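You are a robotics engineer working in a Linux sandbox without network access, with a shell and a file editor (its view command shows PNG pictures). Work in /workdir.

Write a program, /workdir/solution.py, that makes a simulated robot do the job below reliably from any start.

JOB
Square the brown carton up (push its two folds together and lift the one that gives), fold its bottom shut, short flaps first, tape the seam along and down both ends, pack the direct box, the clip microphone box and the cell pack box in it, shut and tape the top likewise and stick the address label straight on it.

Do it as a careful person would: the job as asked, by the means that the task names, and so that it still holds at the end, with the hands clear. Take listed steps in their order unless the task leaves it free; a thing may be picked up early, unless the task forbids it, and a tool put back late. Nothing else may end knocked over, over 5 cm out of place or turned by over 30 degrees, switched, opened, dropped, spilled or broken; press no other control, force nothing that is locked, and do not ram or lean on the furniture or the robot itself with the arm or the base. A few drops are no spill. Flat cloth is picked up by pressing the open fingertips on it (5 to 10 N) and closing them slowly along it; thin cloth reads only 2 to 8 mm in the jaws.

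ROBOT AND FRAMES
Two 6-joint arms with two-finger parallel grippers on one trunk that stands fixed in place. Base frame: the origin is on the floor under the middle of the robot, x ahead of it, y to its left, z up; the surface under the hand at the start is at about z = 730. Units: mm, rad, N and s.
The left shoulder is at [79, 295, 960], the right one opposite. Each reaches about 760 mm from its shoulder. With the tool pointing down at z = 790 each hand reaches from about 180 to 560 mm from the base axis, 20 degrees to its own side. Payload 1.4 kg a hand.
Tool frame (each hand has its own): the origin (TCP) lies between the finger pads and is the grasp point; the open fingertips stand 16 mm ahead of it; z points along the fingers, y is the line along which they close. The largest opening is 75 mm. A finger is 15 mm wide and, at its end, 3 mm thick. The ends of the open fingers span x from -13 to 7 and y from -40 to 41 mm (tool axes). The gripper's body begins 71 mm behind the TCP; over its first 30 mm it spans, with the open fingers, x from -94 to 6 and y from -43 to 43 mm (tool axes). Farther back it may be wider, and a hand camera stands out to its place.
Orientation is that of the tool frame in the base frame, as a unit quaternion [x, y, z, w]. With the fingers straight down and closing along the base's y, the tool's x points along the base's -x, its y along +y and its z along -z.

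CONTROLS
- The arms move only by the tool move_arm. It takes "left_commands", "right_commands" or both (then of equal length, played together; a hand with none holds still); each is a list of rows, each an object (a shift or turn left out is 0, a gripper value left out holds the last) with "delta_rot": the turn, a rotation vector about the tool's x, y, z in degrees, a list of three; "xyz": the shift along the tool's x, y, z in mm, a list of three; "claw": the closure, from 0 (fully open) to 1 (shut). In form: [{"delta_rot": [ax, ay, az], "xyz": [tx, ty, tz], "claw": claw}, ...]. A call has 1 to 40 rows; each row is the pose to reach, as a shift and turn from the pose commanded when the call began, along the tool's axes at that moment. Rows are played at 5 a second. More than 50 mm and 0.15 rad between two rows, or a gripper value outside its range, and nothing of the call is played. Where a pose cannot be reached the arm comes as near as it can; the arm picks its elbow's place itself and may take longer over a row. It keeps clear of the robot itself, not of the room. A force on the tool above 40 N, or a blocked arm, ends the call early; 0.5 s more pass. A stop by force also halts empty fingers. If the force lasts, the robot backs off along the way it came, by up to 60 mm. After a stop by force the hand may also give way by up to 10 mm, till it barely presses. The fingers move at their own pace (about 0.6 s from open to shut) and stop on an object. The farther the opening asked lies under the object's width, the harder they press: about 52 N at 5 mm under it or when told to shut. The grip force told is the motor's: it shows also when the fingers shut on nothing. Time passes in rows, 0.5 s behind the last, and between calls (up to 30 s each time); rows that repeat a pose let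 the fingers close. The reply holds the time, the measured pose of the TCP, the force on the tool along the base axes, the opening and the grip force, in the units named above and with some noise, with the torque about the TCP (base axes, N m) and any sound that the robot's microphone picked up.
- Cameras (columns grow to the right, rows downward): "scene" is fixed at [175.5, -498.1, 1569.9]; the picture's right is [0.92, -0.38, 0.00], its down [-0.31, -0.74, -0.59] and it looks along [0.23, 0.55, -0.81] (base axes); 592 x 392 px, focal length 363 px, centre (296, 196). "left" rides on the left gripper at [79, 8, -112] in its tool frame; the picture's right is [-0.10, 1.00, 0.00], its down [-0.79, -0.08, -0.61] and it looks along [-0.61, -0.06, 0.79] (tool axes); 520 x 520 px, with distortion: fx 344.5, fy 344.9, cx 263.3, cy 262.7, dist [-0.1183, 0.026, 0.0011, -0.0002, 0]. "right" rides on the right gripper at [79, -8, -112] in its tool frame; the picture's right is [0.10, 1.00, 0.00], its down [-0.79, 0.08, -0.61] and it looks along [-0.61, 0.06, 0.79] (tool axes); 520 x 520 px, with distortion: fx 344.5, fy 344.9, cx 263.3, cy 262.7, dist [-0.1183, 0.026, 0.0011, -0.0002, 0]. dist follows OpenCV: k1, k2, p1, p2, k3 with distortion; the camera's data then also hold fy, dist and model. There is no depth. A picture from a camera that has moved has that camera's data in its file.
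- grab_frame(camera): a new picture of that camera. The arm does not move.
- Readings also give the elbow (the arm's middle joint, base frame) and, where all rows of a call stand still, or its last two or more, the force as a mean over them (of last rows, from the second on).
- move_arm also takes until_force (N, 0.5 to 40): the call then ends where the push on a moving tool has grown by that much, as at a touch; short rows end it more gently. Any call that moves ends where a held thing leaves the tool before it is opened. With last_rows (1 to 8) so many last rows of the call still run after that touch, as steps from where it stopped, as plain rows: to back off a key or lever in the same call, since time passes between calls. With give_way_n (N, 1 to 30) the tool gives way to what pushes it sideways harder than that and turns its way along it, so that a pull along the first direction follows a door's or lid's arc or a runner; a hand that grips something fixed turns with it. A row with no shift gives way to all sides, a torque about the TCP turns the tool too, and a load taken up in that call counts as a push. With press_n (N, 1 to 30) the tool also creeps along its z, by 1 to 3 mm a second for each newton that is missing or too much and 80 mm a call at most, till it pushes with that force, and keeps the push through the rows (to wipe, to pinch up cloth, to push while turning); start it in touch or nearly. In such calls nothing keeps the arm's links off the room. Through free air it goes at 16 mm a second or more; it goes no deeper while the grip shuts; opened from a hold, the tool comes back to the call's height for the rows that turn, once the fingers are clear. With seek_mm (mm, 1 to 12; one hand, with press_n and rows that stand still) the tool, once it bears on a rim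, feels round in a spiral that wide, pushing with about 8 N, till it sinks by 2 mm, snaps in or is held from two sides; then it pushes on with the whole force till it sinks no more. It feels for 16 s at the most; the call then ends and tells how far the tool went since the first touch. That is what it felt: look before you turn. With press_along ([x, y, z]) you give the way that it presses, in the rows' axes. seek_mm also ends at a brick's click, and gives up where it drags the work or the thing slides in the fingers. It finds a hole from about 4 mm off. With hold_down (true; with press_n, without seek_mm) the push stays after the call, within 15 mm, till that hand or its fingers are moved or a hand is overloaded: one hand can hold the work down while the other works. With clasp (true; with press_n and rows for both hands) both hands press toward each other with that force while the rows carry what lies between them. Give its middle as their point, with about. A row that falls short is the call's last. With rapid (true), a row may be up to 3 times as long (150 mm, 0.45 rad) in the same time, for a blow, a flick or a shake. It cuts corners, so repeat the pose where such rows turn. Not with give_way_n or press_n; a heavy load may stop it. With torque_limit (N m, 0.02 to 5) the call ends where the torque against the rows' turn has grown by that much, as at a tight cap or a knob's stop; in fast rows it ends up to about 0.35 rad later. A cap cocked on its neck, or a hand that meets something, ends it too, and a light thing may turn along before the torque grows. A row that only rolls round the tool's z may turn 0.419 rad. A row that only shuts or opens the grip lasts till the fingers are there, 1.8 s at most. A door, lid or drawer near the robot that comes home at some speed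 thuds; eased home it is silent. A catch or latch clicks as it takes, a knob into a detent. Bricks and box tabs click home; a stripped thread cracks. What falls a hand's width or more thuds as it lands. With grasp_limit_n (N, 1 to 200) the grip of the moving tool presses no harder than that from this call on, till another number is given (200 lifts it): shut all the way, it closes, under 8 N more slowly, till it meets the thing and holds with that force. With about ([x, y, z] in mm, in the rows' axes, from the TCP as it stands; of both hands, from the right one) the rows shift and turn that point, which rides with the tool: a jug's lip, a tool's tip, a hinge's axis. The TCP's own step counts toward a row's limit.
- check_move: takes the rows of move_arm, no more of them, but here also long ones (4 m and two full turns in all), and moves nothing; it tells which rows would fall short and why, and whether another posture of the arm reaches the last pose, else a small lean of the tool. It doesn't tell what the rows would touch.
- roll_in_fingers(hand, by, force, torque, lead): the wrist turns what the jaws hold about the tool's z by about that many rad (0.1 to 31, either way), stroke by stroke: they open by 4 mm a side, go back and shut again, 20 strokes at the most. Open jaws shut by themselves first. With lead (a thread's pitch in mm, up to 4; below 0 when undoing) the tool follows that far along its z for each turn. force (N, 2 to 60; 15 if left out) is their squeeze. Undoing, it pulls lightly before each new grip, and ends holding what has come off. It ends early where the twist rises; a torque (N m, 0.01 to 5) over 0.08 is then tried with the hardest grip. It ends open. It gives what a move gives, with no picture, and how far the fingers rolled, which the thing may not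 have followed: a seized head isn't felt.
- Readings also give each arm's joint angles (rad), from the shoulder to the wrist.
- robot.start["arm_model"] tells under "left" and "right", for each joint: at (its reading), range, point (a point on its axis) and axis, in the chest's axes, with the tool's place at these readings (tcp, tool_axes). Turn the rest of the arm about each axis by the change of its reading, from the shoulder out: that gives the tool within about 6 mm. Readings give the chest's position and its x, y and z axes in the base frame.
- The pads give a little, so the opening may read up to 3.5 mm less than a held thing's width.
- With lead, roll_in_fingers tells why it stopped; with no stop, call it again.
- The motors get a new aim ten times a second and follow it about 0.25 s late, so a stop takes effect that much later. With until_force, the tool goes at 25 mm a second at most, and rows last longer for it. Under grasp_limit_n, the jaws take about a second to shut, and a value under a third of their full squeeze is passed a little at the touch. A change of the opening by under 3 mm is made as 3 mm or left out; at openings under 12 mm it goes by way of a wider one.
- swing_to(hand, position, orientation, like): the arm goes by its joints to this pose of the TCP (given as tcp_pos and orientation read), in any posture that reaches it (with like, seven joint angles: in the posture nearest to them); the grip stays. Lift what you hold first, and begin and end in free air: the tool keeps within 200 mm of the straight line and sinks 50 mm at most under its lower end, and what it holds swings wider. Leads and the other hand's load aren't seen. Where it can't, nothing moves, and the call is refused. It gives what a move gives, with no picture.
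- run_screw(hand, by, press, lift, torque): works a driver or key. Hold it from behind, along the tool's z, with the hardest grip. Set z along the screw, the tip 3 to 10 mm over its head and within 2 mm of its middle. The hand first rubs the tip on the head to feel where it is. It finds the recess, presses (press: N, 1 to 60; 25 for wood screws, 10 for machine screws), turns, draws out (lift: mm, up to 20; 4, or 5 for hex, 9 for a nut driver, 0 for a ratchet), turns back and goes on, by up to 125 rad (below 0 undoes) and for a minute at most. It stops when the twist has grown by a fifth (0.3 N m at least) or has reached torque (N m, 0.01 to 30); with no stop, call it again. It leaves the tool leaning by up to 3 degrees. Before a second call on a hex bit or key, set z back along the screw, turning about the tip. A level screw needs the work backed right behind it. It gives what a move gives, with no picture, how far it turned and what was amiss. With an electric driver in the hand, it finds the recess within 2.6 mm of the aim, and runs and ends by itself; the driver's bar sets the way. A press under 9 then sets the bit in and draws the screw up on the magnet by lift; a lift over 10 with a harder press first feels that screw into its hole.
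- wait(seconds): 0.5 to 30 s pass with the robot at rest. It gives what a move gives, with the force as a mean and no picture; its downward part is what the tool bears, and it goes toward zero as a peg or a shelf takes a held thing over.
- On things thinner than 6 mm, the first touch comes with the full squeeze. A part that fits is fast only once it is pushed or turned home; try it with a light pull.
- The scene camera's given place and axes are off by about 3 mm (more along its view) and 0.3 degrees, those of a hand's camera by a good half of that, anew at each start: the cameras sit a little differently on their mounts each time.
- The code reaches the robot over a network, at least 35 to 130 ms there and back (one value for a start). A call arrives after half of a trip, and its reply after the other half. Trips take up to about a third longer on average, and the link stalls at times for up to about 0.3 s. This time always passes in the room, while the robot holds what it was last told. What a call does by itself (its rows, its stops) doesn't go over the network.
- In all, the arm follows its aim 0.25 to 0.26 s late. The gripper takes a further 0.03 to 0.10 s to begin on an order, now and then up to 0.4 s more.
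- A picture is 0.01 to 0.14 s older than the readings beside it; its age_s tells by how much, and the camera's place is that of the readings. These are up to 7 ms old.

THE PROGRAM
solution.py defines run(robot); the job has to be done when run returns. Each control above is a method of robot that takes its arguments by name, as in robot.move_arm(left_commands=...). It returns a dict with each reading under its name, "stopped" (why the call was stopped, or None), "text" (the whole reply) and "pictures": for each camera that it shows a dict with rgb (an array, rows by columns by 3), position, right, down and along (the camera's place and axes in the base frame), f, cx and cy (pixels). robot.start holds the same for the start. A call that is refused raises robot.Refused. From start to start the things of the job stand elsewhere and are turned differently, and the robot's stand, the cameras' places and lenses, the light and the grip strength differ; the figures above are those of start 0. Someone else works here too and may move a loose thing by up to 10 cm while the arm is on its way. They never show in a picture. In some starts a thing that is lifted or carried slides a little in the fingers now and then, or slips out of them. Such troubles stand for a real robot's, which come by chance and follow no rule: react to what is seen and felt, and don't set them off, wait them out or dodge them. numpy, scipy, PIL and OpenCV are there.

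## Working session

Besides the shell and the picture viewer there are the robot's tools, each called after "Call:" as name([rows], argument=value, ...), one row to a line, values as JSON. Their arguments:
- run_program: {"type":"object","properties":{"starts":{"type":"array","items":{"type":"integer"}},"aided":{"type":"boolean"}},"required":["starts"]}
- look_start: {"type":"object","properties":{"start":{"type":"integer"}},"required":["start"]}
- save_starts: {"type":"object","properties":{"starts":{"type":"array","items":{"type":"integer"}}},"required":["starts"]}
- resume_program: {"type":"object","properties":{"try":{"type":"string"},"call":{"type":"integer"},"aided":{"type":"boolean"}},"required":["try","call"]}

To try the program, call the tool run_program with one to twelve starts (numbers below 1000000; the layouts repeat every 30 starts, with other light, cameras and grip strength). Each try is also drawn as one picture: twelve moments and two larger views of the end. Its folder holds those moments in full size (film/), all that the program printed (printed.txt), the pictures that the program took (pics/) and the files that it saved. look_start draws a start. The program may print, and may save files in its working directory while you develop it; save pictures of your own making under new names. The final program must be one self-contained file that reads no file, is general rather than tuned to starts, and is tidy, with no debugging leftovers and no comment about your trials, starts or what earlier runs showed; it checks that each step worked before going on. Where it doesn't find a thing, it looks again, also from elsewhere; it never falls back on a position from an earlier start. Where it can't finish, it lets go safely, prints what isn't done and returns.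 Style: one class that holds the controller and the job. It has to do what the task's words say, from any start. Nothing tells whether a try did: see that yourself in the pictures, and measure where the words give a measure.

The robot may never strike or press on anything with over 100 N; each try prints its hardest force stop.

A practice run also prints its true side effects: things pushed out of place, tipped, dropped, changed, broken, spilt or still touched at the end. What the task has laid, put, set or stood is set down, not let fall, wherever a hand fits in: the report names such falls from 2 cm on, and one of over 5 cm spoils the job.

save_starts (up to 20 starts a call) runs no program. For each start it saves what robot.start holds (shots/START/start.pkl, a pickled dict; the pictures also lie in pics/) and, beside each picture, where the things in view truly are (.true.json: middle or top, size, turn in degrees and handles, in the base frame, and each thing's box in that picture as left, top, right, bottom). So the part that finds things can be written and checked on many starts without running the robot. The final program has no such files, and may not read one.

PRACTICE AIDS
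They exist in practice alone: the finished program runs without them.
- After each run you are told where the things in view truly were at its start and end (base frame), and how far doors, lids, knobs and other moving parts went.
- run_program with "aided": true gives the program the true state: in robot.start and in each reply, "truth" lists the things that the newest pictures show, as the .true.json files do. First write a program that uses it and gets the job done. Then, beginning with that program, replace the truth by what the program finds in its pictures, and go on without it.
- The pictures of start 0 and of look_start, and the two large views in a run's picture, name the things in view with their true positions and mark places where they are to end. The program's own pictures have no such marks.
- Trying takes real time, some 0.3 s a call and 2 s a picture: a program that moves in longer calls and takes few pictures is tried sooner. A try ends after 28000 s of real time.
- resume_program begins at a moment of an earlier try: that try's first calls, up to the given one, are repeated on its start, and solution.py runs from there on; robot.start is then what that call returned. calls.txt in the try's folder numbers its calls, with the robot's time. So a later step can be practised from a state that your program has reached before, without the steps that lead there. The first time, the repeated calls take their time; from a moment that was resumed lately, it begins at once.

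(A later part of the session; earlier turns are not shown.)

```bash
cd /workdir && ls dev && wc -l dev/base.py solution.py
```

```text
base.py
cal.pkl
cal.txt
camerr.py
caps.py
dry.py
e1.py
e10.py
e11.py
e12.py
e13.py
e14.py
e15.py
e16.py
e17.py
e18.py
e19.py
e2.py
e20.py
e21.py
e22.py
e23.py
e24.py
e25.py
e26.py
e27.py
e28.py
e29.py
e3.py
e30.py
e31.py
e32.py
e33.py
e4.py
e5.py
e6.py
e7.py
e8.py
e9.py
fitcal.py
fitmodel.py
fitmodel2.py
fitmodel3.py
gmask.pkl
k1.py
k2.py
k3.py
k4.py
k5.py
k6.py
k7.py
k8.py
k9.py
kin0.py
l.sh
layouts.pkl
m.py
mk.py
mont.py
ortho.py
plotlay.py
s.sh
stiff.py
summ.py
summ2.py
v.py
  287 dev/base.py
  318 solution.py
  605 total
```

```bash
cd /workdir && cat dev/base.py
```

```text
import numpy as np, cv2, pickle, os, time, json
from scipy.spatial.transform import Rotation as Rot
np.set_printoptions(suppress=True,linewidth=200,precision=2)
def rv(v): return Rot.from_rotvec(np.asarray(v,float)).as_matrix()
def rx(d):
    c,s=np.cos(np.radians(d)),np.sin(np.radians(d)); return np.array([[1,0,0],[0,c,-s],[0,s,c]])
def ry(d):
    c,s=np.cos(np.radians(d)),np.sin(np.radians(d)); return np.array([[c,0,s],[0,1,0],[-s,0,c]])
def rz(d):
    c,s=np.cos(np.radians(d)),np.sin(np.radians(d)); return np.array([[c,-s,0],[s,c,0],[0,0,1]])
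DOWN=np.diag([-1.,1,-1])
def A(*a): return np.array(a,float)
def unit(v): return v/np.linalg.norm(v)
SIDE={'left':1,'right':-1}
LO=A(-2.583,-1.536,0.035,-1.536,0.035,-2.059); HI=A(3.019,2.059,3.054,1.536,3.107,2.059)
def frames(h,q):
    """joint points, axes, tcp, R"""
    sg=-SIDE[h]; d=np.degrees(q)
    P=[A(60,300*SIDE[h],960)]; R=rz(sg*d[0]); X=[A(0,0,sg)]
    P.append(P[-1]+R@A(20,0,0)); X+= [R[:,1]]*3; R=R@ry(d[1])
    P.append(P[-1]+R@A(0,0,264)); R=R@ry(d[2]-90)
    P.append(P[-1]+R@A(245,0,60)); R=R@ry(d[3]-90)
    P.append(P[-1]+R@A(0,0,-74)); X.append(-sg*R[:,0]); R=R@rx(-sg*(d[4]-90))
    P.append(P[-1]); X.append(-sg*R[:,2]); R=R@rz(-sg*d[5])
    return np.array(P),np.array(X),P[-1]+R@A(-44,0,-166.3),R@DOWN
def fk(h,q): return frames(h,q)[2:]
def ik(h,p,R,flip=False):
    sg=-SIDE[h]; W=p-R@A(44,0,166.3)-A(60,300*SIDE[h],960)
    a=np.arctan2(W[1],W[0]); M=rz(-np.degrees(a))@R@DOWN
    z=M[:,2]; b=np.arcsin(np.clip(-z[1],-1,1)); pitch=np.arctan2(z[0],z[2])
    N=rx(-np.degrees(b))@ry(-np.degrees(pitch))@M; c=np.arctan2(N[1,0],N[0,0])
    r=np.hypot(W[0],W[1])-20+74*np.sin(pitch); zz=W[2]+74*np.cos(pitch)
    L2=np.hypot(245,60); D=np.hypot(r,zz); ce=(D*D-264**2-L2**2)/(2*264*L2)
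    if abs(ce)>1: return None
    e=np.arccos(ce); q2=np.arctan2(r,zz)-np.arctan2(L2*np.sin(e),264+L2*ce); q3=e+np.arctan2(60,245)
    q4=(pitch+np.pi-q2-q3+np.pi)%(2*np.pi)-np.pi
    return A(sg*a,q2,q3,q4,np.pi/2-sg*b,-sg*c)
def margin(h,p,R):
    q=ik(h,p,R)
    if q is None: return -1
    m=np.minimum(q-LO,HI-q); m[2]=min(m[2],q[2]-0.40)
    return m.min()
def tool(z,x=None,y=None):
    z=unit(np.asarray(z,float))
    if x is not None:
        x=unit(np.asarray(x,float)-z*np.dot(x,z)); y=np.cross(z,x)
    else:
        y=unit(np.asarray(y,float)-z*np.dot(y,z)); x=np.cross(y,z)
    return np.array([x,y,z]).T
def proj(c,P,R=None,p=None):
    if R is None: R=np.array([c['right'],c['down'],c['along']]).T
    if p is None: p=c['position']
    Q=(np.asarray(P)-p)@R; x=Q[...,0]/Q[...,2]; y=Q[...,1]/Q[...,2]
    if 'dist' in c:
        k1,k2,p1,p2,k3=c['dist']; r=x*x+y*y; g=1+k1*r+k2*r*r
        x,y=x*g+2*p1*x*y+p2*(r+2*x*x),y*g+p1*(r+2*y*y)+2*p2*x*y
    return np.stack([c['f']*x+c['cx'],c.get('fy',c['f'])*y+c['cy']],-1)
import sys
if os.path.exists('.link'): sys.stdout=open('log.txt','w',buffering=1)
CAL={'left':(np.radians(A(-.55,1.28,-.5,3.4,-1.57,-.2)),np.radians(A(.04,-.7,0)),A(12.5,1.6,-3)),
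     'right':(np.radians(A(.59,1.25,-.35,4.4,1.03,-.2)),np.radians(A(-.35,-.45,0)),A(18,-1.3,-.8))}
def tfk(h,q):
    dq,w,t=CAL[h]; p,R=fk(h,q+dq); B=A(60,300*SIDE[h],920); Rb=rv(w); return B+Rb@(p-B)+t,Rb@R
def tik(h,p,R):
    dq,w,t=CAL[h]; B=A(60,300*SIDE[h],920); Rb=rv(w); q=ik(h,Rb.T@(p-t-B)+B,Rb.T@R)
    return None if q is None else q-dq
def tmargin(h,p,R):
    q=tik(h,p,R)
    if q is None: return -1
    m=np.minimum(q-LO,HI-q); m[2]=min(m[2],q[2]-0.30)
    return m.min()
def tcam(h,c,last):
    p0=A(*last[h+'_tcp_pos']); R0=Rot.from_quat(last[h+'_orientation']).as_matrix()
    Rc=np.array([c['right'],c['down'],c['along']]).T
    R0=Rc@camR(h).T if False else R0
    p,R=tfk(h,ik(h,p0,R0)); return R@R0.T@Rc,p+R@R0.T@(c['position']-p0)
def lerp(a,b,t): return a[0]+(b[0]-a[0])*t,a[1]@rv(Rot.from_matrix(a[1].T@b[1]).as_rotvec()*t)
def gap(a,b,step,astep): return max(np.linalg.norm(a[0]-b[0])/step,Rot.from_matrix(a[1].T@b[1]).magnitude()/astep)
RESUME=None
LOUD=True
class Dev:
    def __init__(s,robot):
        s.r=robot; s.last=robot.start; s.cmd={}; s.n=0; s.truth={}
        for h in SIDE: s.cmd[h]=s.pose(h)
        if RESUME: s.cmd={h:tfk(h,A(*RESUME[h])) for h in SIDE}
    def rpose(s,h): return np.array(s.last[h+'_tcp_pos'],float),Rot.from_quat(s.last[h+'_orientation']).as_matrix()
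    def pose(s,h): return tfk(h,ik(h,*s.rpose(h)))
    def q(s,h): return np.delete(s.last[h+'_joint angles'],2)
    def F(s,h): return A(*s.last.get(h+'_mean force',s.last[h+'_contact_force']))
    def rows(s,h,poses,claw=None):
        p0,R0=fk(h,tik(h,*s.cmd[h])); out=[]
        for k,P in enumerate(poses):
            p,R=fk(h,tik(h,*P))
            d={'xyz':(R0.T@(p-p0)).tolist(),'delta_rot':np.degrees(Rot.from_matrix(R0.T@R).as_rotvec()).tolist()}
            if claw is not None: d['claw']=float(claw if np.isscalar(claw) else claw[k])
            out.append(d)
        return out
    def go(s,left=None,right=None,**kw):
        return s.path(None if left is None else [left],None if right is None else [right],**kw)
    def path(s,left=None,right=None,step=30,astep=0.11,claw={},hold=0,**kw):
        T={h:[s.cmd[h]]+list(t) for h,t in(('left',left),('right',right)) if t is not None}
        P={h:[] for h in T}
        for i in range(len(next(iter(T.values())))-1):
            n=max(1,int(np.ceil(max(gap(t[i],t[i+1],step,astep) for t in T.values())-1e-6)))
            for h,t in T.items(): P[h]+=[lerp(t[i],t[i+1],k/n) for k in range(1,n+1)]
        return s.play({h:L+[L[-1]]*hold for h,L in P.items()},claw,**kw)
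    def rel(s,h,v,**kw): return s.go(**{h:(s.cmd[h][0]+v,s.cmd[h][1])},**kw)
    def jgo(s,left=None,right=None,claw={},hold=0,**kw):
        T={h:t for h,t in(('left',left),('right',right)) if t is not None}
        for h,t in T.items():
            if tmargin(h,*t)<0: raise Exception(f'unreachable {h} {t[0]} {tik(h,*t)}')
        Q={h:(tik(h,*s.cmd[h]),tik(h,*t)) for h,t in T.items()}
        n=1
        while True:
            P={h:[tfk(h,a+(b-a)*k/n) for k in range(n+1)] for h,(a,b) in Q.items()}
            if all(gap(a,b,40,.13)<1 for L in P.values() for a,b in zip(L,L[1:])): break
            n+=1
        return s.play({h:L[1:]+[L[-1]]*hold for h,L in P.items()},claw,**kw)
    def play(s,P,claw={},**kw):
        n=len(next(iter(P.values())))
        for h in P:
            for p,R in P[h]:
                if tmargin(h,p,R)<0.0: raise Exception(f'unreachable {h} {p} {tik(h,p,R)}')
        for i in range(0,n,40):
            a={h+'_commands':s.rows(h,P[h][i:i+40],claw.get(h) if np.isscalar(claw.get(h,0)) else claw[h][i:i+40]) for h in P}
            s.last=s.r.move_arm(**a,**kw); s.n+=1
            for h in P: s.cmd[h]=P[h][i:i+40][-1]
            if not s.last['stopped']: pickle.dump([(h,tik(h,*s.cmd[h]),ik(h,*s.rpose(h)),s.last[h+'_contact_force'],s.last[h+'_wrist_torque']) for h in P],open('stiff.pkl','ab'))
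            if LOUD and s.last.get('heard'): print('   heard',s.last['heard'],s.last['t'])
            ex={k:v for k,v in s.last.items() if k not in KNOWN and 'joints allow' not in k and 'mean force' not in k}
            if ex and not s.last['stopped']: print('EXTRA',ex)
            if s.last['stopped']:
                print('STOP',s.last['stopped'][:90])
                for h in P: s.cmd[h]=s.pose(h)
            open('cmd.txt','a').write(json.dumps([s.last['t'],{h:tik(h,*s.cmd[h]).tolist() for h in SIDE}])+'\n')
            if s.last['stopped']: break
        return s.last
    def grip(s,h,c,n=1,**kw): return s.play({h:[s.cmd[h]]*n},{h:c},**kw)
    def wait(s,t): s.last=s.r.wait(seconds=t); s.n+=1
    def pic(s,c,name=None):
        r=s.r.grab_frame(camera=c); p=r['pictures'][c]; s.n+=1
        if name:
            pickle.dump((r,s.last),open(name+'.pkl','wb')); cv2.imwrite(name+'.png',p['rgb'][:,:,::-1])
        if 'truth' in r: s.truth.update({t['name']:t for t in r['truth']}); s.fresh={t['name'] for t in r['truth']}
        return r
    def state(s):
        o='   '
        for n in sorted(s.fresh):
            t=s.truth[n]
            if 'now' in t: o+=' '+''.join(w[0] if w not in('front','back') else w[0].upper() for w in n.split()[2:])+f"={t['now']:.0f}"
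        k=carton(s)
        if k: o+=f" C{k[0].round(0)} U{k[1][:,0]} H{k[1][:,2]}".replace('. ',' ')
        print(o)
    def snap(s,name,cams=('scene',),hands=('left','right')):
        s.show(name,hands); fr=set()
        for c in cams: s.pic(c,name+'_'+c[0]); fr|=s.fresh
        s.fresh=fr; s.state()
    def show(s,tag='',hands=('left','right')):
        o=f"{tag} n={s.n} t={s.last['t']:.1f}"
        for h in hands:
            p,R=s.pose(h); c,Rc=s.cmd[h]
            o+=f" | {h[0]} p={p.round(0)} e={(p-c).round(0)} er={np.degrees(Rot.from_matrix(R@Rc.T).magnitude()):.1f} F={s.F(h).round(0)} w={s.last[h+'_width']}"
        print(o.replace('. ',' ').replace('.]',']'))
KNOWN={'stops so far','stopped','text','t','truth','pictures','chest position','chest axes'}|{h+k for h in SIDE for k in('_tcp_pos','_orientation','_contact_force','_wrist_torque','_width','_gripper_force','_joint angles','_elbow')}
CAMP={'left':A(79,8,-112),'right':A(79,-8,-112)}
def camR(h):
    s=SIDE[h]; al=unit(A(-0.61,-0.061*s,0.79)); ri=unit(A(-0.0995*s,0.995,0)); ri=unit(ri-al*(ri@al)); return np.array([ri,np.cross(al,ri),al]).T
def look(h,target,dist,R,px=(0,-0.42)):
    d=R@camR(h)@unit(A(px[0],px[1],1))
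    return np.asarray(target,float)-d*dist-R@CAMP[h],R
def radial(h,p): return np.degrees(np.arctan2(p[1]-300*SIDE[h],p[0]-60))

def tip(p,R,off=(0,0,16)): return np.asarray(p,float)-R@np.asarray(off,float),R
HOME={h:(A(250,400*SIDE[h],1000),rz(28*SIDE[h])@DOWN) for h in SIDE}
ROLLER=A(141.5,-50.5,0)
def gunR(psi,alpha):
    """upright gun pulled along azimuth psi with the handle raised by alpha"""
    s=A(np.cos(np.radians(psi)),np.sin(np.radians(psi)),0); a=np.radians(alpha); z=A(0,0,1)
    X=-(s*np.cos(a)+z*np.sin(a)); Y=z*np.cos(a)-s*np.sin(a); return np.array([X,Y,np.cross(X,Y)]).T
def held(roller,Rg,G): return roller+Rg@(G[0]-ROLLER),Rg@G[1]

KJ=A(300,300,300,13,13.3,10)
def torq(h,q,pt,F,M=None):
    P,X,_,_=frames(h,q); t=np.array([X[j]@np.cross((pt-P[j])/1000,F) for j in range(6)])
    return t if M is None else t+X@M
def push(h,pose,*loads):
    """command that makes the tool rest at pose while it exerts forces F at points pt"""
    q=tik(h,*pose)
    if q is None: raise Exception(f'unreachable {h} {pose[0]}')
    off=fk(h,q)[0]-pose[0]
    return tfk(h,q+sum(torq(h,q,pt+off,F) for pt,F in loads)/KJ)
def gunpose(pose,G):
    Rg=pose[1]@G[1].T; return pose[0]-Rg@(G[0]-ROLLER),Rg
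def carton(d):
    """centre, axes (U toward left wall, V toward back, H toward top), shear angle from truth"""
    T={n:d.truth[n] for n in d.fresh}; a=90
    for n,f in(('left wall',lambda v:v),('right wall',lambda v:v),('back wall',lambda v:180-v)):
        if 'brown carton '+n in T: a=f(T['brown carton '+n]['now'])
    c,s=np.cos(np.radians(a)),np.sin(np.radians(a)); e=A(-c,s,0)
    W={'front':-70*e,'back':70*e,'left':A(100,0,0),'right':A(-100,0,0)}; M=[];P=[]
    for w,m in W.items():
        t=T.get('brown carton' if w=='front' else f'brown carton {w} wall')
        if t: M.append(m); P.append(t['centre'])
        for end,sg in(('top',1),('bottom',-1)):
            t=T.get(f'brown carton {w} {end} flap')
            if t: M.append(m+A(0,0,sg*(51 if w in('front','back') else 47))); P.append(t['pivot'])
    M=np.array(M);P=np.array(P,float)
    if len(M)<3: return None
    R=Rot.align_vectors(P-P.mean(0),M-M.mean(0))[0].as_matrix(); return P.mean(0)-R@M.mean(0),R,a
def clasp(h,c,phi,beta,half=100,yaw=0):
    s=SIDE[h]; t=np.radians(phi); b=np.radians(beta)
    u=A(np.sin(t),0,-np.cos(t)); n=A(0,-s,0); z=n*np.cos(b)+u*np.sin(b)
    R=rz(yaw)@tool(z,x=u*np.cos(b)-n*np.sin(b))
    return tip(A(*c)-rz(yaw)@n*half,R,(6 if beta<0 else -9,0,16))
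def cshow(d):
    k=carton(d)
    if k: print('    C',k[0].round(0),'U',k[1][:,0],'H',k[1][:,2],'a',k[2])
    return k
def fork(edge,pitch,gam,depth,low=0):
    B=ry(90-pitch); R=tool(B@rz(gam)@A(1,0,0),y=B@A(0,0,-1))
    return edge+R@A(0,-low,depth-16),R
def stand(d):
    """centre and yaw frame (x across, y along the seam) of the standing carton"""
    d.pic('scene'); c,Q,a=carton(d); U=Q[:,0]*np.sign(Q[1,0]); return c,rz(np.degrees(np.arctan2(-U[0],U[1])))
def side(h,lean,pit=10):
    s=SIDE[h]; l=np.radians(lean); return ry(-pit)@tool(A(0,-s*np.sin(l),-np.cos(l)),x=A(0,s*np.cos(l),-np.sin(l)))
GX=-42
G1=(A(GX-30,-17,-2),DOWN); G2=(A(GX,-17,-2),rz(180)@DOWN)
def lying(c,yaw,G,up=0): R=rz(yaw); return A(c[0],c[1],759+up)+R@G[0],R@G[1]
def takegun(d):
    d.pic('scene'); t=d.truth['blue tape gun']; c=A(*t['centre']); yaw=t['yaw']
    d.jgo(right=lying(c,yaw,G1,110),claw={'right':.1}); d.go(right=lying(c,yaw,G1),step=15,hold=1); d.grip('right',1,2,grasp_limit_n=200)
    p=lying(c,yaw,G1)[0]+A(20,20,0); y2=radial('right',p)+88; c2=p-rz(y2)@G1[0]
    W=lambda P,cc,y:push('right',P,(A(cc[0],cc[1],759)+rz(y)@A(25,0,0),A(0,0,3.5)))
    d.go(right=W(lying(c,yaw,G1,15),c,yaw),step=8); d.go(right=W(lying(c2,y2,G1,15),c2,y2)); d.go(right=lying(c2,y2,G1),step=5,hold=1); d.grip('right',.1,3)
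    d.go(right=lying(c2,y2,G1,70)); d.jgo(right=lying(c2,y2,G2,70)); d.pic('scene'); t=d.truth['blue tape gun']; print(c2,y2,t['centre'],t['yaw'])
    if abs(t['yaw']-y2)<15: c2=A(*t['centre']); y2=t['yaw']
    d.go(right=lying(c2,y2,G2,-3),step=15,hold=1); d.grip('right',1,3)
    d.go(right=W(lying(c2,y2,G2,120),c2,y2),step=15)
def gun(p,Rg,F=None,W=3.5):
    """command for the roller at p pressing with F"""
    L=[(p+Rg@(A(25,0,0)-ROLLER),A(0,0,W))]+([(p,F)] if F is not None else [])
    return push('right',held(p,Rg,G2),*L)
def gshow(d):
    r,Rg=gunpose(d.pose('right'),G2); t=d.truth['blue tape gun']; r2=A(*t['centre'])+Rg@ROLLER
    print('    roller',r.round(0),'true~',r2.round(0),'al',round(np.degrees(np.arcsin(-Rg[2,0])),1))
class Tape:
    def __init__(s,d):
        s.d=d; s.c,s.Y=stand(d); s.top=s.c+A(0,0,55); s.psi=90+np.degrees(np.arctan2(s.Y[1,0],s.Y[0,0])); s.corr=A(0,0,0)
    def where(s):
        r,Rg=gunpose(s.d.pose('right'),G2); return s.Y.T@(r-s.top),np.degrees(np.arctan2(-Rg[2,0],-(s.Y.T@Rg)[1,0]))
    def to(s,y,z,al,Fy=0,Fz=0,n=1,step=8,tag=None):
        p=A(3,y,z); F=A(0,Fy,Fz)
        for k in range(n):
            r=s.d.go(right=gun(s.top+s.Y@(p+s.corr),gunR(s.psi,al),s.Y@F),step=step,hold=1)
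            e=p-s.where()[0]
            if Fy: e[1]=0
            if Fz: e[2]=0
            s.corr+=np.clip(.6*e,-6,6)
        w=s.where(); s.d.pic('scene',tag and tag+'_s'); k=carton(s.d); T=s.d.truth
        print(f"{tag or ''} {y} {z} -> {w[0].round(0)} al{w[1]:.0f} corr{s.corr.round(0)} F{s.d.F('right').round(0)} {r.get('heard','')} C{k[0].round(0)} H{k[1][:2,2]}".replace('. ',' ').replace('.]',']'),*[f"{T['brown carton '+f+' bottom flap']['now']:.0f}" for f in('front','back')])
KNOWN.add('heard')
def strad(h,c,pitch,lean,half=104,yaw=0,w=75):
    s=SIDE[h]; R=rz(yaw)@ry(-pitch)@rx(-s*lean)@DOWN
    return tip(c+rz(yaw)@A(0,s*half,0),R,(-1.5,s*w/2,16))
def yawof(Y): return np.degrees(np.arctan2(Y[1,0],Y[0,0]))
def slide(d,c1,yaw1,z=812,F=8):
    c,Y=stand(d); yaw=yawof(Y)
    def S(c,yaw,F,out=0,up=0):
        o={}; p=A(c[0],c[1],z+up)+rz(yaw)@A(-44,0,0)
        for h in SIDE:
            n=rz(yaw)@A(0,-SIDE[h],0); o[h]=push(h,strad(h,p,52,42,104+out-.35*F,yaw),(p-n*104,n*F))
        return o
    d.jgo(**S(c,yaw,0,18,130),claw={'left':0,'right':0}); d.go(**S(c,yaw,0,15)); d.go(**S(c,yaw,0,3),step=10); d.go(**S(c,yaw,F),step=6,hold=1)
    d.go(**S(c1,yaw1,F),step=15,hold=1); d.go(**S(c1,yaw1,0),step=6); d.go(**S(c1,yaw1,0,15)); d.go(**S(c1,yaw1,0,18,130))
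DIM={'direct box':(100,50,36),'clip microphone box':(110,44,32),'cell pack box':(52,62,30)}
def grasp(c,az,name,off,th=0,up=0,lean=0):
    R=rz(az-90)@ry(lean)@rx(th)@rz(-90)@DOWN
    return tip(c+rz(az)@A(off,0,0)+A(0,0,DIM[name][2]-11+up),R,(-1.5,0,16))
def pick(d,name,off,th=0,az=None):
    t=d.truth[name]; c=A(*t['centre'][:2],730); y=t['yaw']+(90 if name[1]=='e' else 0)
    az=max((y,y+180),key=lambda a:tmargin('left',*grasp(c,a,name,off,th))) if az is None else az
    w=DIM[name][1]
    d.jgo(left=grasp(c,az,name,off,th,70),claw={'left':max(0,1-(w+16)/75)}); d.go(left=grasp(c,az,name,off,th),step=15,hold=2)
    d.grip('left',1,3,grasp_limit_n=18); d.go(left=grasp(c,az,name,off,th,80),step=15,hold=3); d.show(name,['left'])
def park(d,n,c,az,off,th=0):
    P=lambda u:grasp(c,az,n,off,th,u); d.jgo(left=P(60)); d.go(left=P(-1),step=10,hold=1); d.grip('left',0,2); d.go(left=P(80))
```

```bash
cd /workdir && cat dev/e33.py && cat dev/s.sh dev/l.sh dev/mk.py dev/v.py
```

```text
def put(d,name,c,az,off,th=0,lean=0):
    w=DIM[name][1]; G=lambda u,l=lean:grasp(c,az,name,off,th,u,l)
    p,R=G(0,0); hi=(A(p[0],p[1],955),rx(-th-8)@R); d.jgo(left=(A(380,250,955),hi[1])); d.go(left=hi,hold=1); d.go(left=G(95,lean/2))
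    d.go(left=G(12),step=15,hold=2); d.show(name[:2]+'1',['left']); d.go(left=G(1),step=5,hold=2)
    d.grip('left',1-(w+8)/75,3); d.snap(name[:2]+'2',('scene',),['left']); print(d.truth[name]['centre'],d.truth[name]['yaw']); return G
def up(d):
    p,R=d.cmd['left']; d.go(left=(A(p[0],p[1],870),R)); d.go(left=(A(p[0],p[1],945),rx(-10)@rz(-90)@DOWN)); d.jgo(left=(A(380,250,945),rx(-10)@rz(-90)@DOWN))
def run(robot):
    d=Dev(robot); d.jgo(left=(A(330,300,980),DOWN)); d.pic('scene')
    n='clip microphone box'; pick(d,n,45,0,141); park(d,n,A(330,330,730),100,45)
    n='cell pack box'; pick(d,n,0,-10); park(d,n,A(400,400,730),180,0)
    slide(d,A(415,35,0),0); c,Y=stand(d)
    def O(h,a,F=0,r=55,gap=0,up=0):
        s=SIDE[h]; t=np.radians(a); al=A(0,s*np.sin(t),np.cos(t)); n=A(0,s*np.cos(t),-np.sin(t))
        p=c+Y@(A(0,s*102,47+up)+al*r-n*(2+gap)); R=Y@ry(-10)@rx(-s*np.interp(a,(0,70),(8,45)))@DOWN
        return push(h,tip(p,R,(-1.5,-s*25,16)),(p,Y@n*F))
    d.jgo(**{h:O(h,0,0,55,22,45) for h in SIDE},claw={h:1/3 for h in SIDE}); d.go(**{h:O(h,0,0,55,22) for h in SIDE}); d.go(**{h:O(h,0,0,55,2) for h in SIDE},step=8)
    d.path(**{h:[O(h,a,min(4,1+a/5)) for a in np.linspace(5,75,8)] for h in SIDE},step=10,hold=3); d.snap('o')
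    d.path(**{h:[O(h,a) for a in np.linspace(65,25,5)] for h in SIDE},step=15); d.go(**{h:O(h,25,0,100,10,20) for h in SIDE})
    d.jgo(right=(A(330,-340,990),DOWN),left=(A(380,250,955),rz(-60)@DOWN)); c,Y=stand(d); d.snap('s',hands=()); az=90+yawof(Y); f=A(c[0],c[1],738)
    n='direct box'; pick(d,n,28); G=put(d,n,f+Y@A(-7,-28,0),az,28)
    def N(x,z,lean): return tip(f+Y@A(x,-14,z),Y@ry(lean)@rx(-3)@rz(-90)@DOWN,(-1.5,0,16))
    d.go(left=G(30)); d.grip('left',1,2); d.go(left=N(28,52,-10)); d.go(left=N(28,25,-10),step=10); d.go(left=N(-17,25,6),step=10,hold=1); d.snap('n',('scene',),['left']); print(d.truth[n]['centre'],d.truth[n]['yaw'])
    d.go(left=N(0,50,0)); up(d)
    c,Y=stand(d); az=90+yawof(Y); f=A(c[0],c[1],738)
    n='clip microphone box'; pick(d,n,30); G=put(d,n,f+Y@A(20,-30,0),az,30,0,-8); d.go(left=G(40)); up(d)
    c,Y=stand(d); az=90+yawof(Y); f=A(c[0],c[1],738)
    n='cell pack box'; pick(d,n,-8,5); G=put(d,n,f+Y@A(0,63,0),az,-8,5); up(d)
    d.jgo(left=HOME['left']); d.snap('e')
    for n in DIM: print(d.truth[n]['centre'],d.truth[n]['yaw'],d.truth[n].get('tilt'))
    slide(d,A(445,-110,0),6); d.snap('f')
#!/bin/bash
/workdir/dev/l.sh 400 | sed -E 's/ [BFlr][bt]f=-?0\b//g; s/ Bw=[0-9]+//; s/ rw=[0-9]+//; s/ t=[0-9.]+//; s/ w=0.0//g' | tr -s ' ' | awk '/^ /{printf " ;%s",$0;next}{printf "\n%s",$0}END{print ""}' | cut -c1-${1:-230}
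#!/bin/bash
R=$(ls -d /workdir/runs/* | tail -1); ln -sfn $R /workdir/last; echo $R; cat $R/log.txt | cut -c1-${1:-260}; tail -5 $R/printed.txt
#!/usr/bin/env python3
# mk.py eN [run call]: builds solution.py; embeds the commanded pose of that moment
import sys,json,glob,os
s=open('/workdir/dev/base.py').read()
if len(sys.argv)>2:
    R=glob.glob(f'/workdir/runs/{int(sys.argv[2]):03d}_*')[0]
    t={int(l.split()[0]):float(l.split()[1]) for l in open(R+'/calls.txt') if l.split()[0].isdigit()}[int(sys.argv[3])]
    L=[json.loads(l) for l in open(R+'/cmd.txt')]; e=[x for x in L if x[0]<=t+.11][-1]; print(R,t,e[0])
    s=s.replace('RESUME=None','RESUME='+json.dumps(e[1]))
open('/workdir/solution.py','w').write(s+open(f'/workdir/dev/{sys.argv[1]}.py').read())
#!/usr/bin/env python3
# usage: v.py cols scale [crop x0,y0,x1,y1 for scene] names...   (from last/)
import sys,cv2,os
sys.path.insert(0,'/workdir/dev')
from mont import mont
a=sys.argv[1:]; cols=int(a[0]); sc=float(a[1]); crop=None; ims=[]
for f in a[2:]:
    if ',' in f: crop=[int(v) for v in f.split(',')]; continue
    if f=='-': crop=None; continue
    p=f if f.endswith('.png') else f'/workdir/last/{f}.png'
    im=cv2.imread(p)
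    if im is None: print('missing',p); continue
    if crop: im=im[crop[1]:crop[3],crop[0]:crop[2]]
    ims.append((f,im))
H=max(i.shape[0] for _,i in ims)*sc
o=[]
for f,im in ims:
    k=H/im.shape[0]; im=cv2.resize(im,None,fx=k,fy=k,interpolation=cv2.INTER_CUBIC if k>1 else cv2.INTER_AREA)
    cv2.putText(im,os.path.basename(f),(4,16),0,0.55,(0,0,255),2); o.append(im)
M=mont(o,cols); k=min(1,1500/M.shape[1],1100/M.shape[0]); cv2.imwrite('/workdir/view/a.png',cv2.resize(M,None,fx=k,fy=k,interpolation=cv2.INTER_AREA))
```

Call:
resume_program(try="057_start16", call=324, aided=true)

```text
start 16: the program crashed; ended at 466 s after 2 calls; force stops 0; side effects: none; picture: runs/059_start16/film.png
truly, at the start (base frame, mm): brown carton middle [438.0, -86.0, 732.0], turned -90.0 degrees; direct box middle [439.0, 210.0, 748.0], turned 133.0 degrees; brown carton inside top [393.0, -86.0, 803.0], turned -90.0 degrees; clip microphone box middle [405.0, 83.0, 746.0], turned -1.0 degrees; cell pack box middle [526.0, 56.0, 745.0], turned -176.0 degrees; address label middle [621.0, 104.0, 805.0], turned -90.0 degrees; brown carton front bottom flap middle [352.0, -86.0, 732.0], turned to 0.0 degrees (shut 90.0, open 0.0); brown carton left bottom flap middle [356.0, -56.0, 738.0], turned to 0.0 degrees (shut 90.0, open 0.0); brown carton back bottom flap middle [352.0, -226.0, 741.0], turned to 0.0 degrees (shut 90.0, open 0.0); brown carton left wall middle [438.0, -56.0, 738.0], turned to 2.0 degrees (shut 90.0, open 0.0); brown carton back wall middle [438.0, -226.0, 741.0], turned to 178.0 degrees (shut 90.0, open 0.0); brown carton left top flap middle [520.0, -56.0, 738.0], turned to 0.0 degrees (shut 90.0, open 0.0); brown carton front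 top flap middle [524.0, -86.0, 732.0], turned to 0.0 degrees (shut 90.0, open 0.0); brown carton back top flap middle [524.0, -226.0, 741.0], turned to 0.0 degrees (shut 90.0, open 0.0); blue tape gun middle [462.0, -472.0, 759.0], turned 10.0 degrees; label feeder middle [659.0, 104.0, 767.0], turned -90.0 degrees
truly, at the end (base frame, mm): brown carton middle [485.0, -55.0, 782.0], turned -90.0 degrees; brown carton inside top [414.0, -56.0, 738.0], turned -90.0 degrees; cell pack box middle [551.0, 170.0, 745.0], turned 134.0 degrees; address label middle [621.0, 104.0, 805.0], turned -90.0 degrees; brown carton right top flap middle [414.0, -159.0, 865.0], turned to 0.0 degrees (shut 90.0, open 0.0); blue tape gun middle [429.0, -411.0, 759.0], turned 60.0 degrees; brown carton right wall middle [414.0, -159.0, 782.0], turned to 88.8 degrees (shut 90.0, open 0.0); brown carton left top flap middle [413.0, 45.0, 865.0], turned to 0.0 degrees (shut 90.0, open 0.0); brown carton back top flap middle [342.0, -59.0, 869.0], turned to 1.2 degrees (shut 90.0, open 0.0); brown carton left wall middle [413.0, 45.0, 782.0], turned to 88.8 degrees (shut 90.0, open 0.0); brown carton right bottom flap middle [413.0, -123.0, 736.0], turned to 89.9 degrees (shut 90.0, open 0.0); brown carton front top flap middle [486.0, -55.0, 869.0], turned to -0.8 degrees (shut 90.0, open 0.0); brown carton back wall middle [342.0, -59.0, 782.0], turned to 91.2 degrees (shut 90.0, open 0.0); brown carton back bottom flap middle [377.0, -58.0, 732.0], turned to 90.3 degrees (shut 90.0, open 0.0); brown carton left bottom flap middle [414.0, 9.0, 736.0], turned to 89.9 degrees (shut 90.0, open 0.0); brown carton front bottom flap middle [450.0, -55.0, 732.0], turned to 90.2 degrees (shut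 90.0, open 0.0)
truly, parts that move: brown carton front bottom flap turns from 90 (shut) to 0 (open) degrees: 0 at the start, 0 to 90.2 on the way, 90.2 at the end; brown carton left bottom flap turns from 90 (shut) to 0 (open) degrees: 0 at the start, 0 to 89.9 on the way, 89.9 at the end; brown carton back bottom flap turns from 90 (shut) to 0 (open) degrees: 0 at the start, 0 to 90.3 on the way, 90.3 at the end; brown carton left wall turns from 90 (shut) to 0 (open) degrees: 2 at the start, 2 to 88.8 on the way, 88.8 at the end; brown carton back wall turns from 90 (shut) to 0 (open) degrees: 178 at the start, 91.2 to 178 on the way, 91.2 at the end; brown carton left top flap turns from 90 (shut) to 0 (open) degrees: 0 at the start, 0 to 0 on the way, 0 at the end; brown carton front top flap turns from 90 (shut) to 0 (open) degrees: 0 at the start, -0.8 to 0 on the way, -0.8 at the end; brown carton back top flap turns from 90 (shut) to 0 (open) degrees: 0 at the start, 0 to 1.2 on the way, 1.2 at the end
Traceback (most recent call last):
  File "solution.py", line 297, in run
    n='clip microphone box'; pick(d,n,45,0,141); park(d,n,A(330,330,730),100,45)
                             ~~~~^^^^^^^^^^^^^^
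  File "solution.py", line 281, in pick
    t=d.truth[name]; c=A(*t['centre'][:2],730); y=t['yaw']+(90 if name[1]=='e' else 0)
      ~~~~~~~^^^^^^
KeyError: 'clip microphone box'
```

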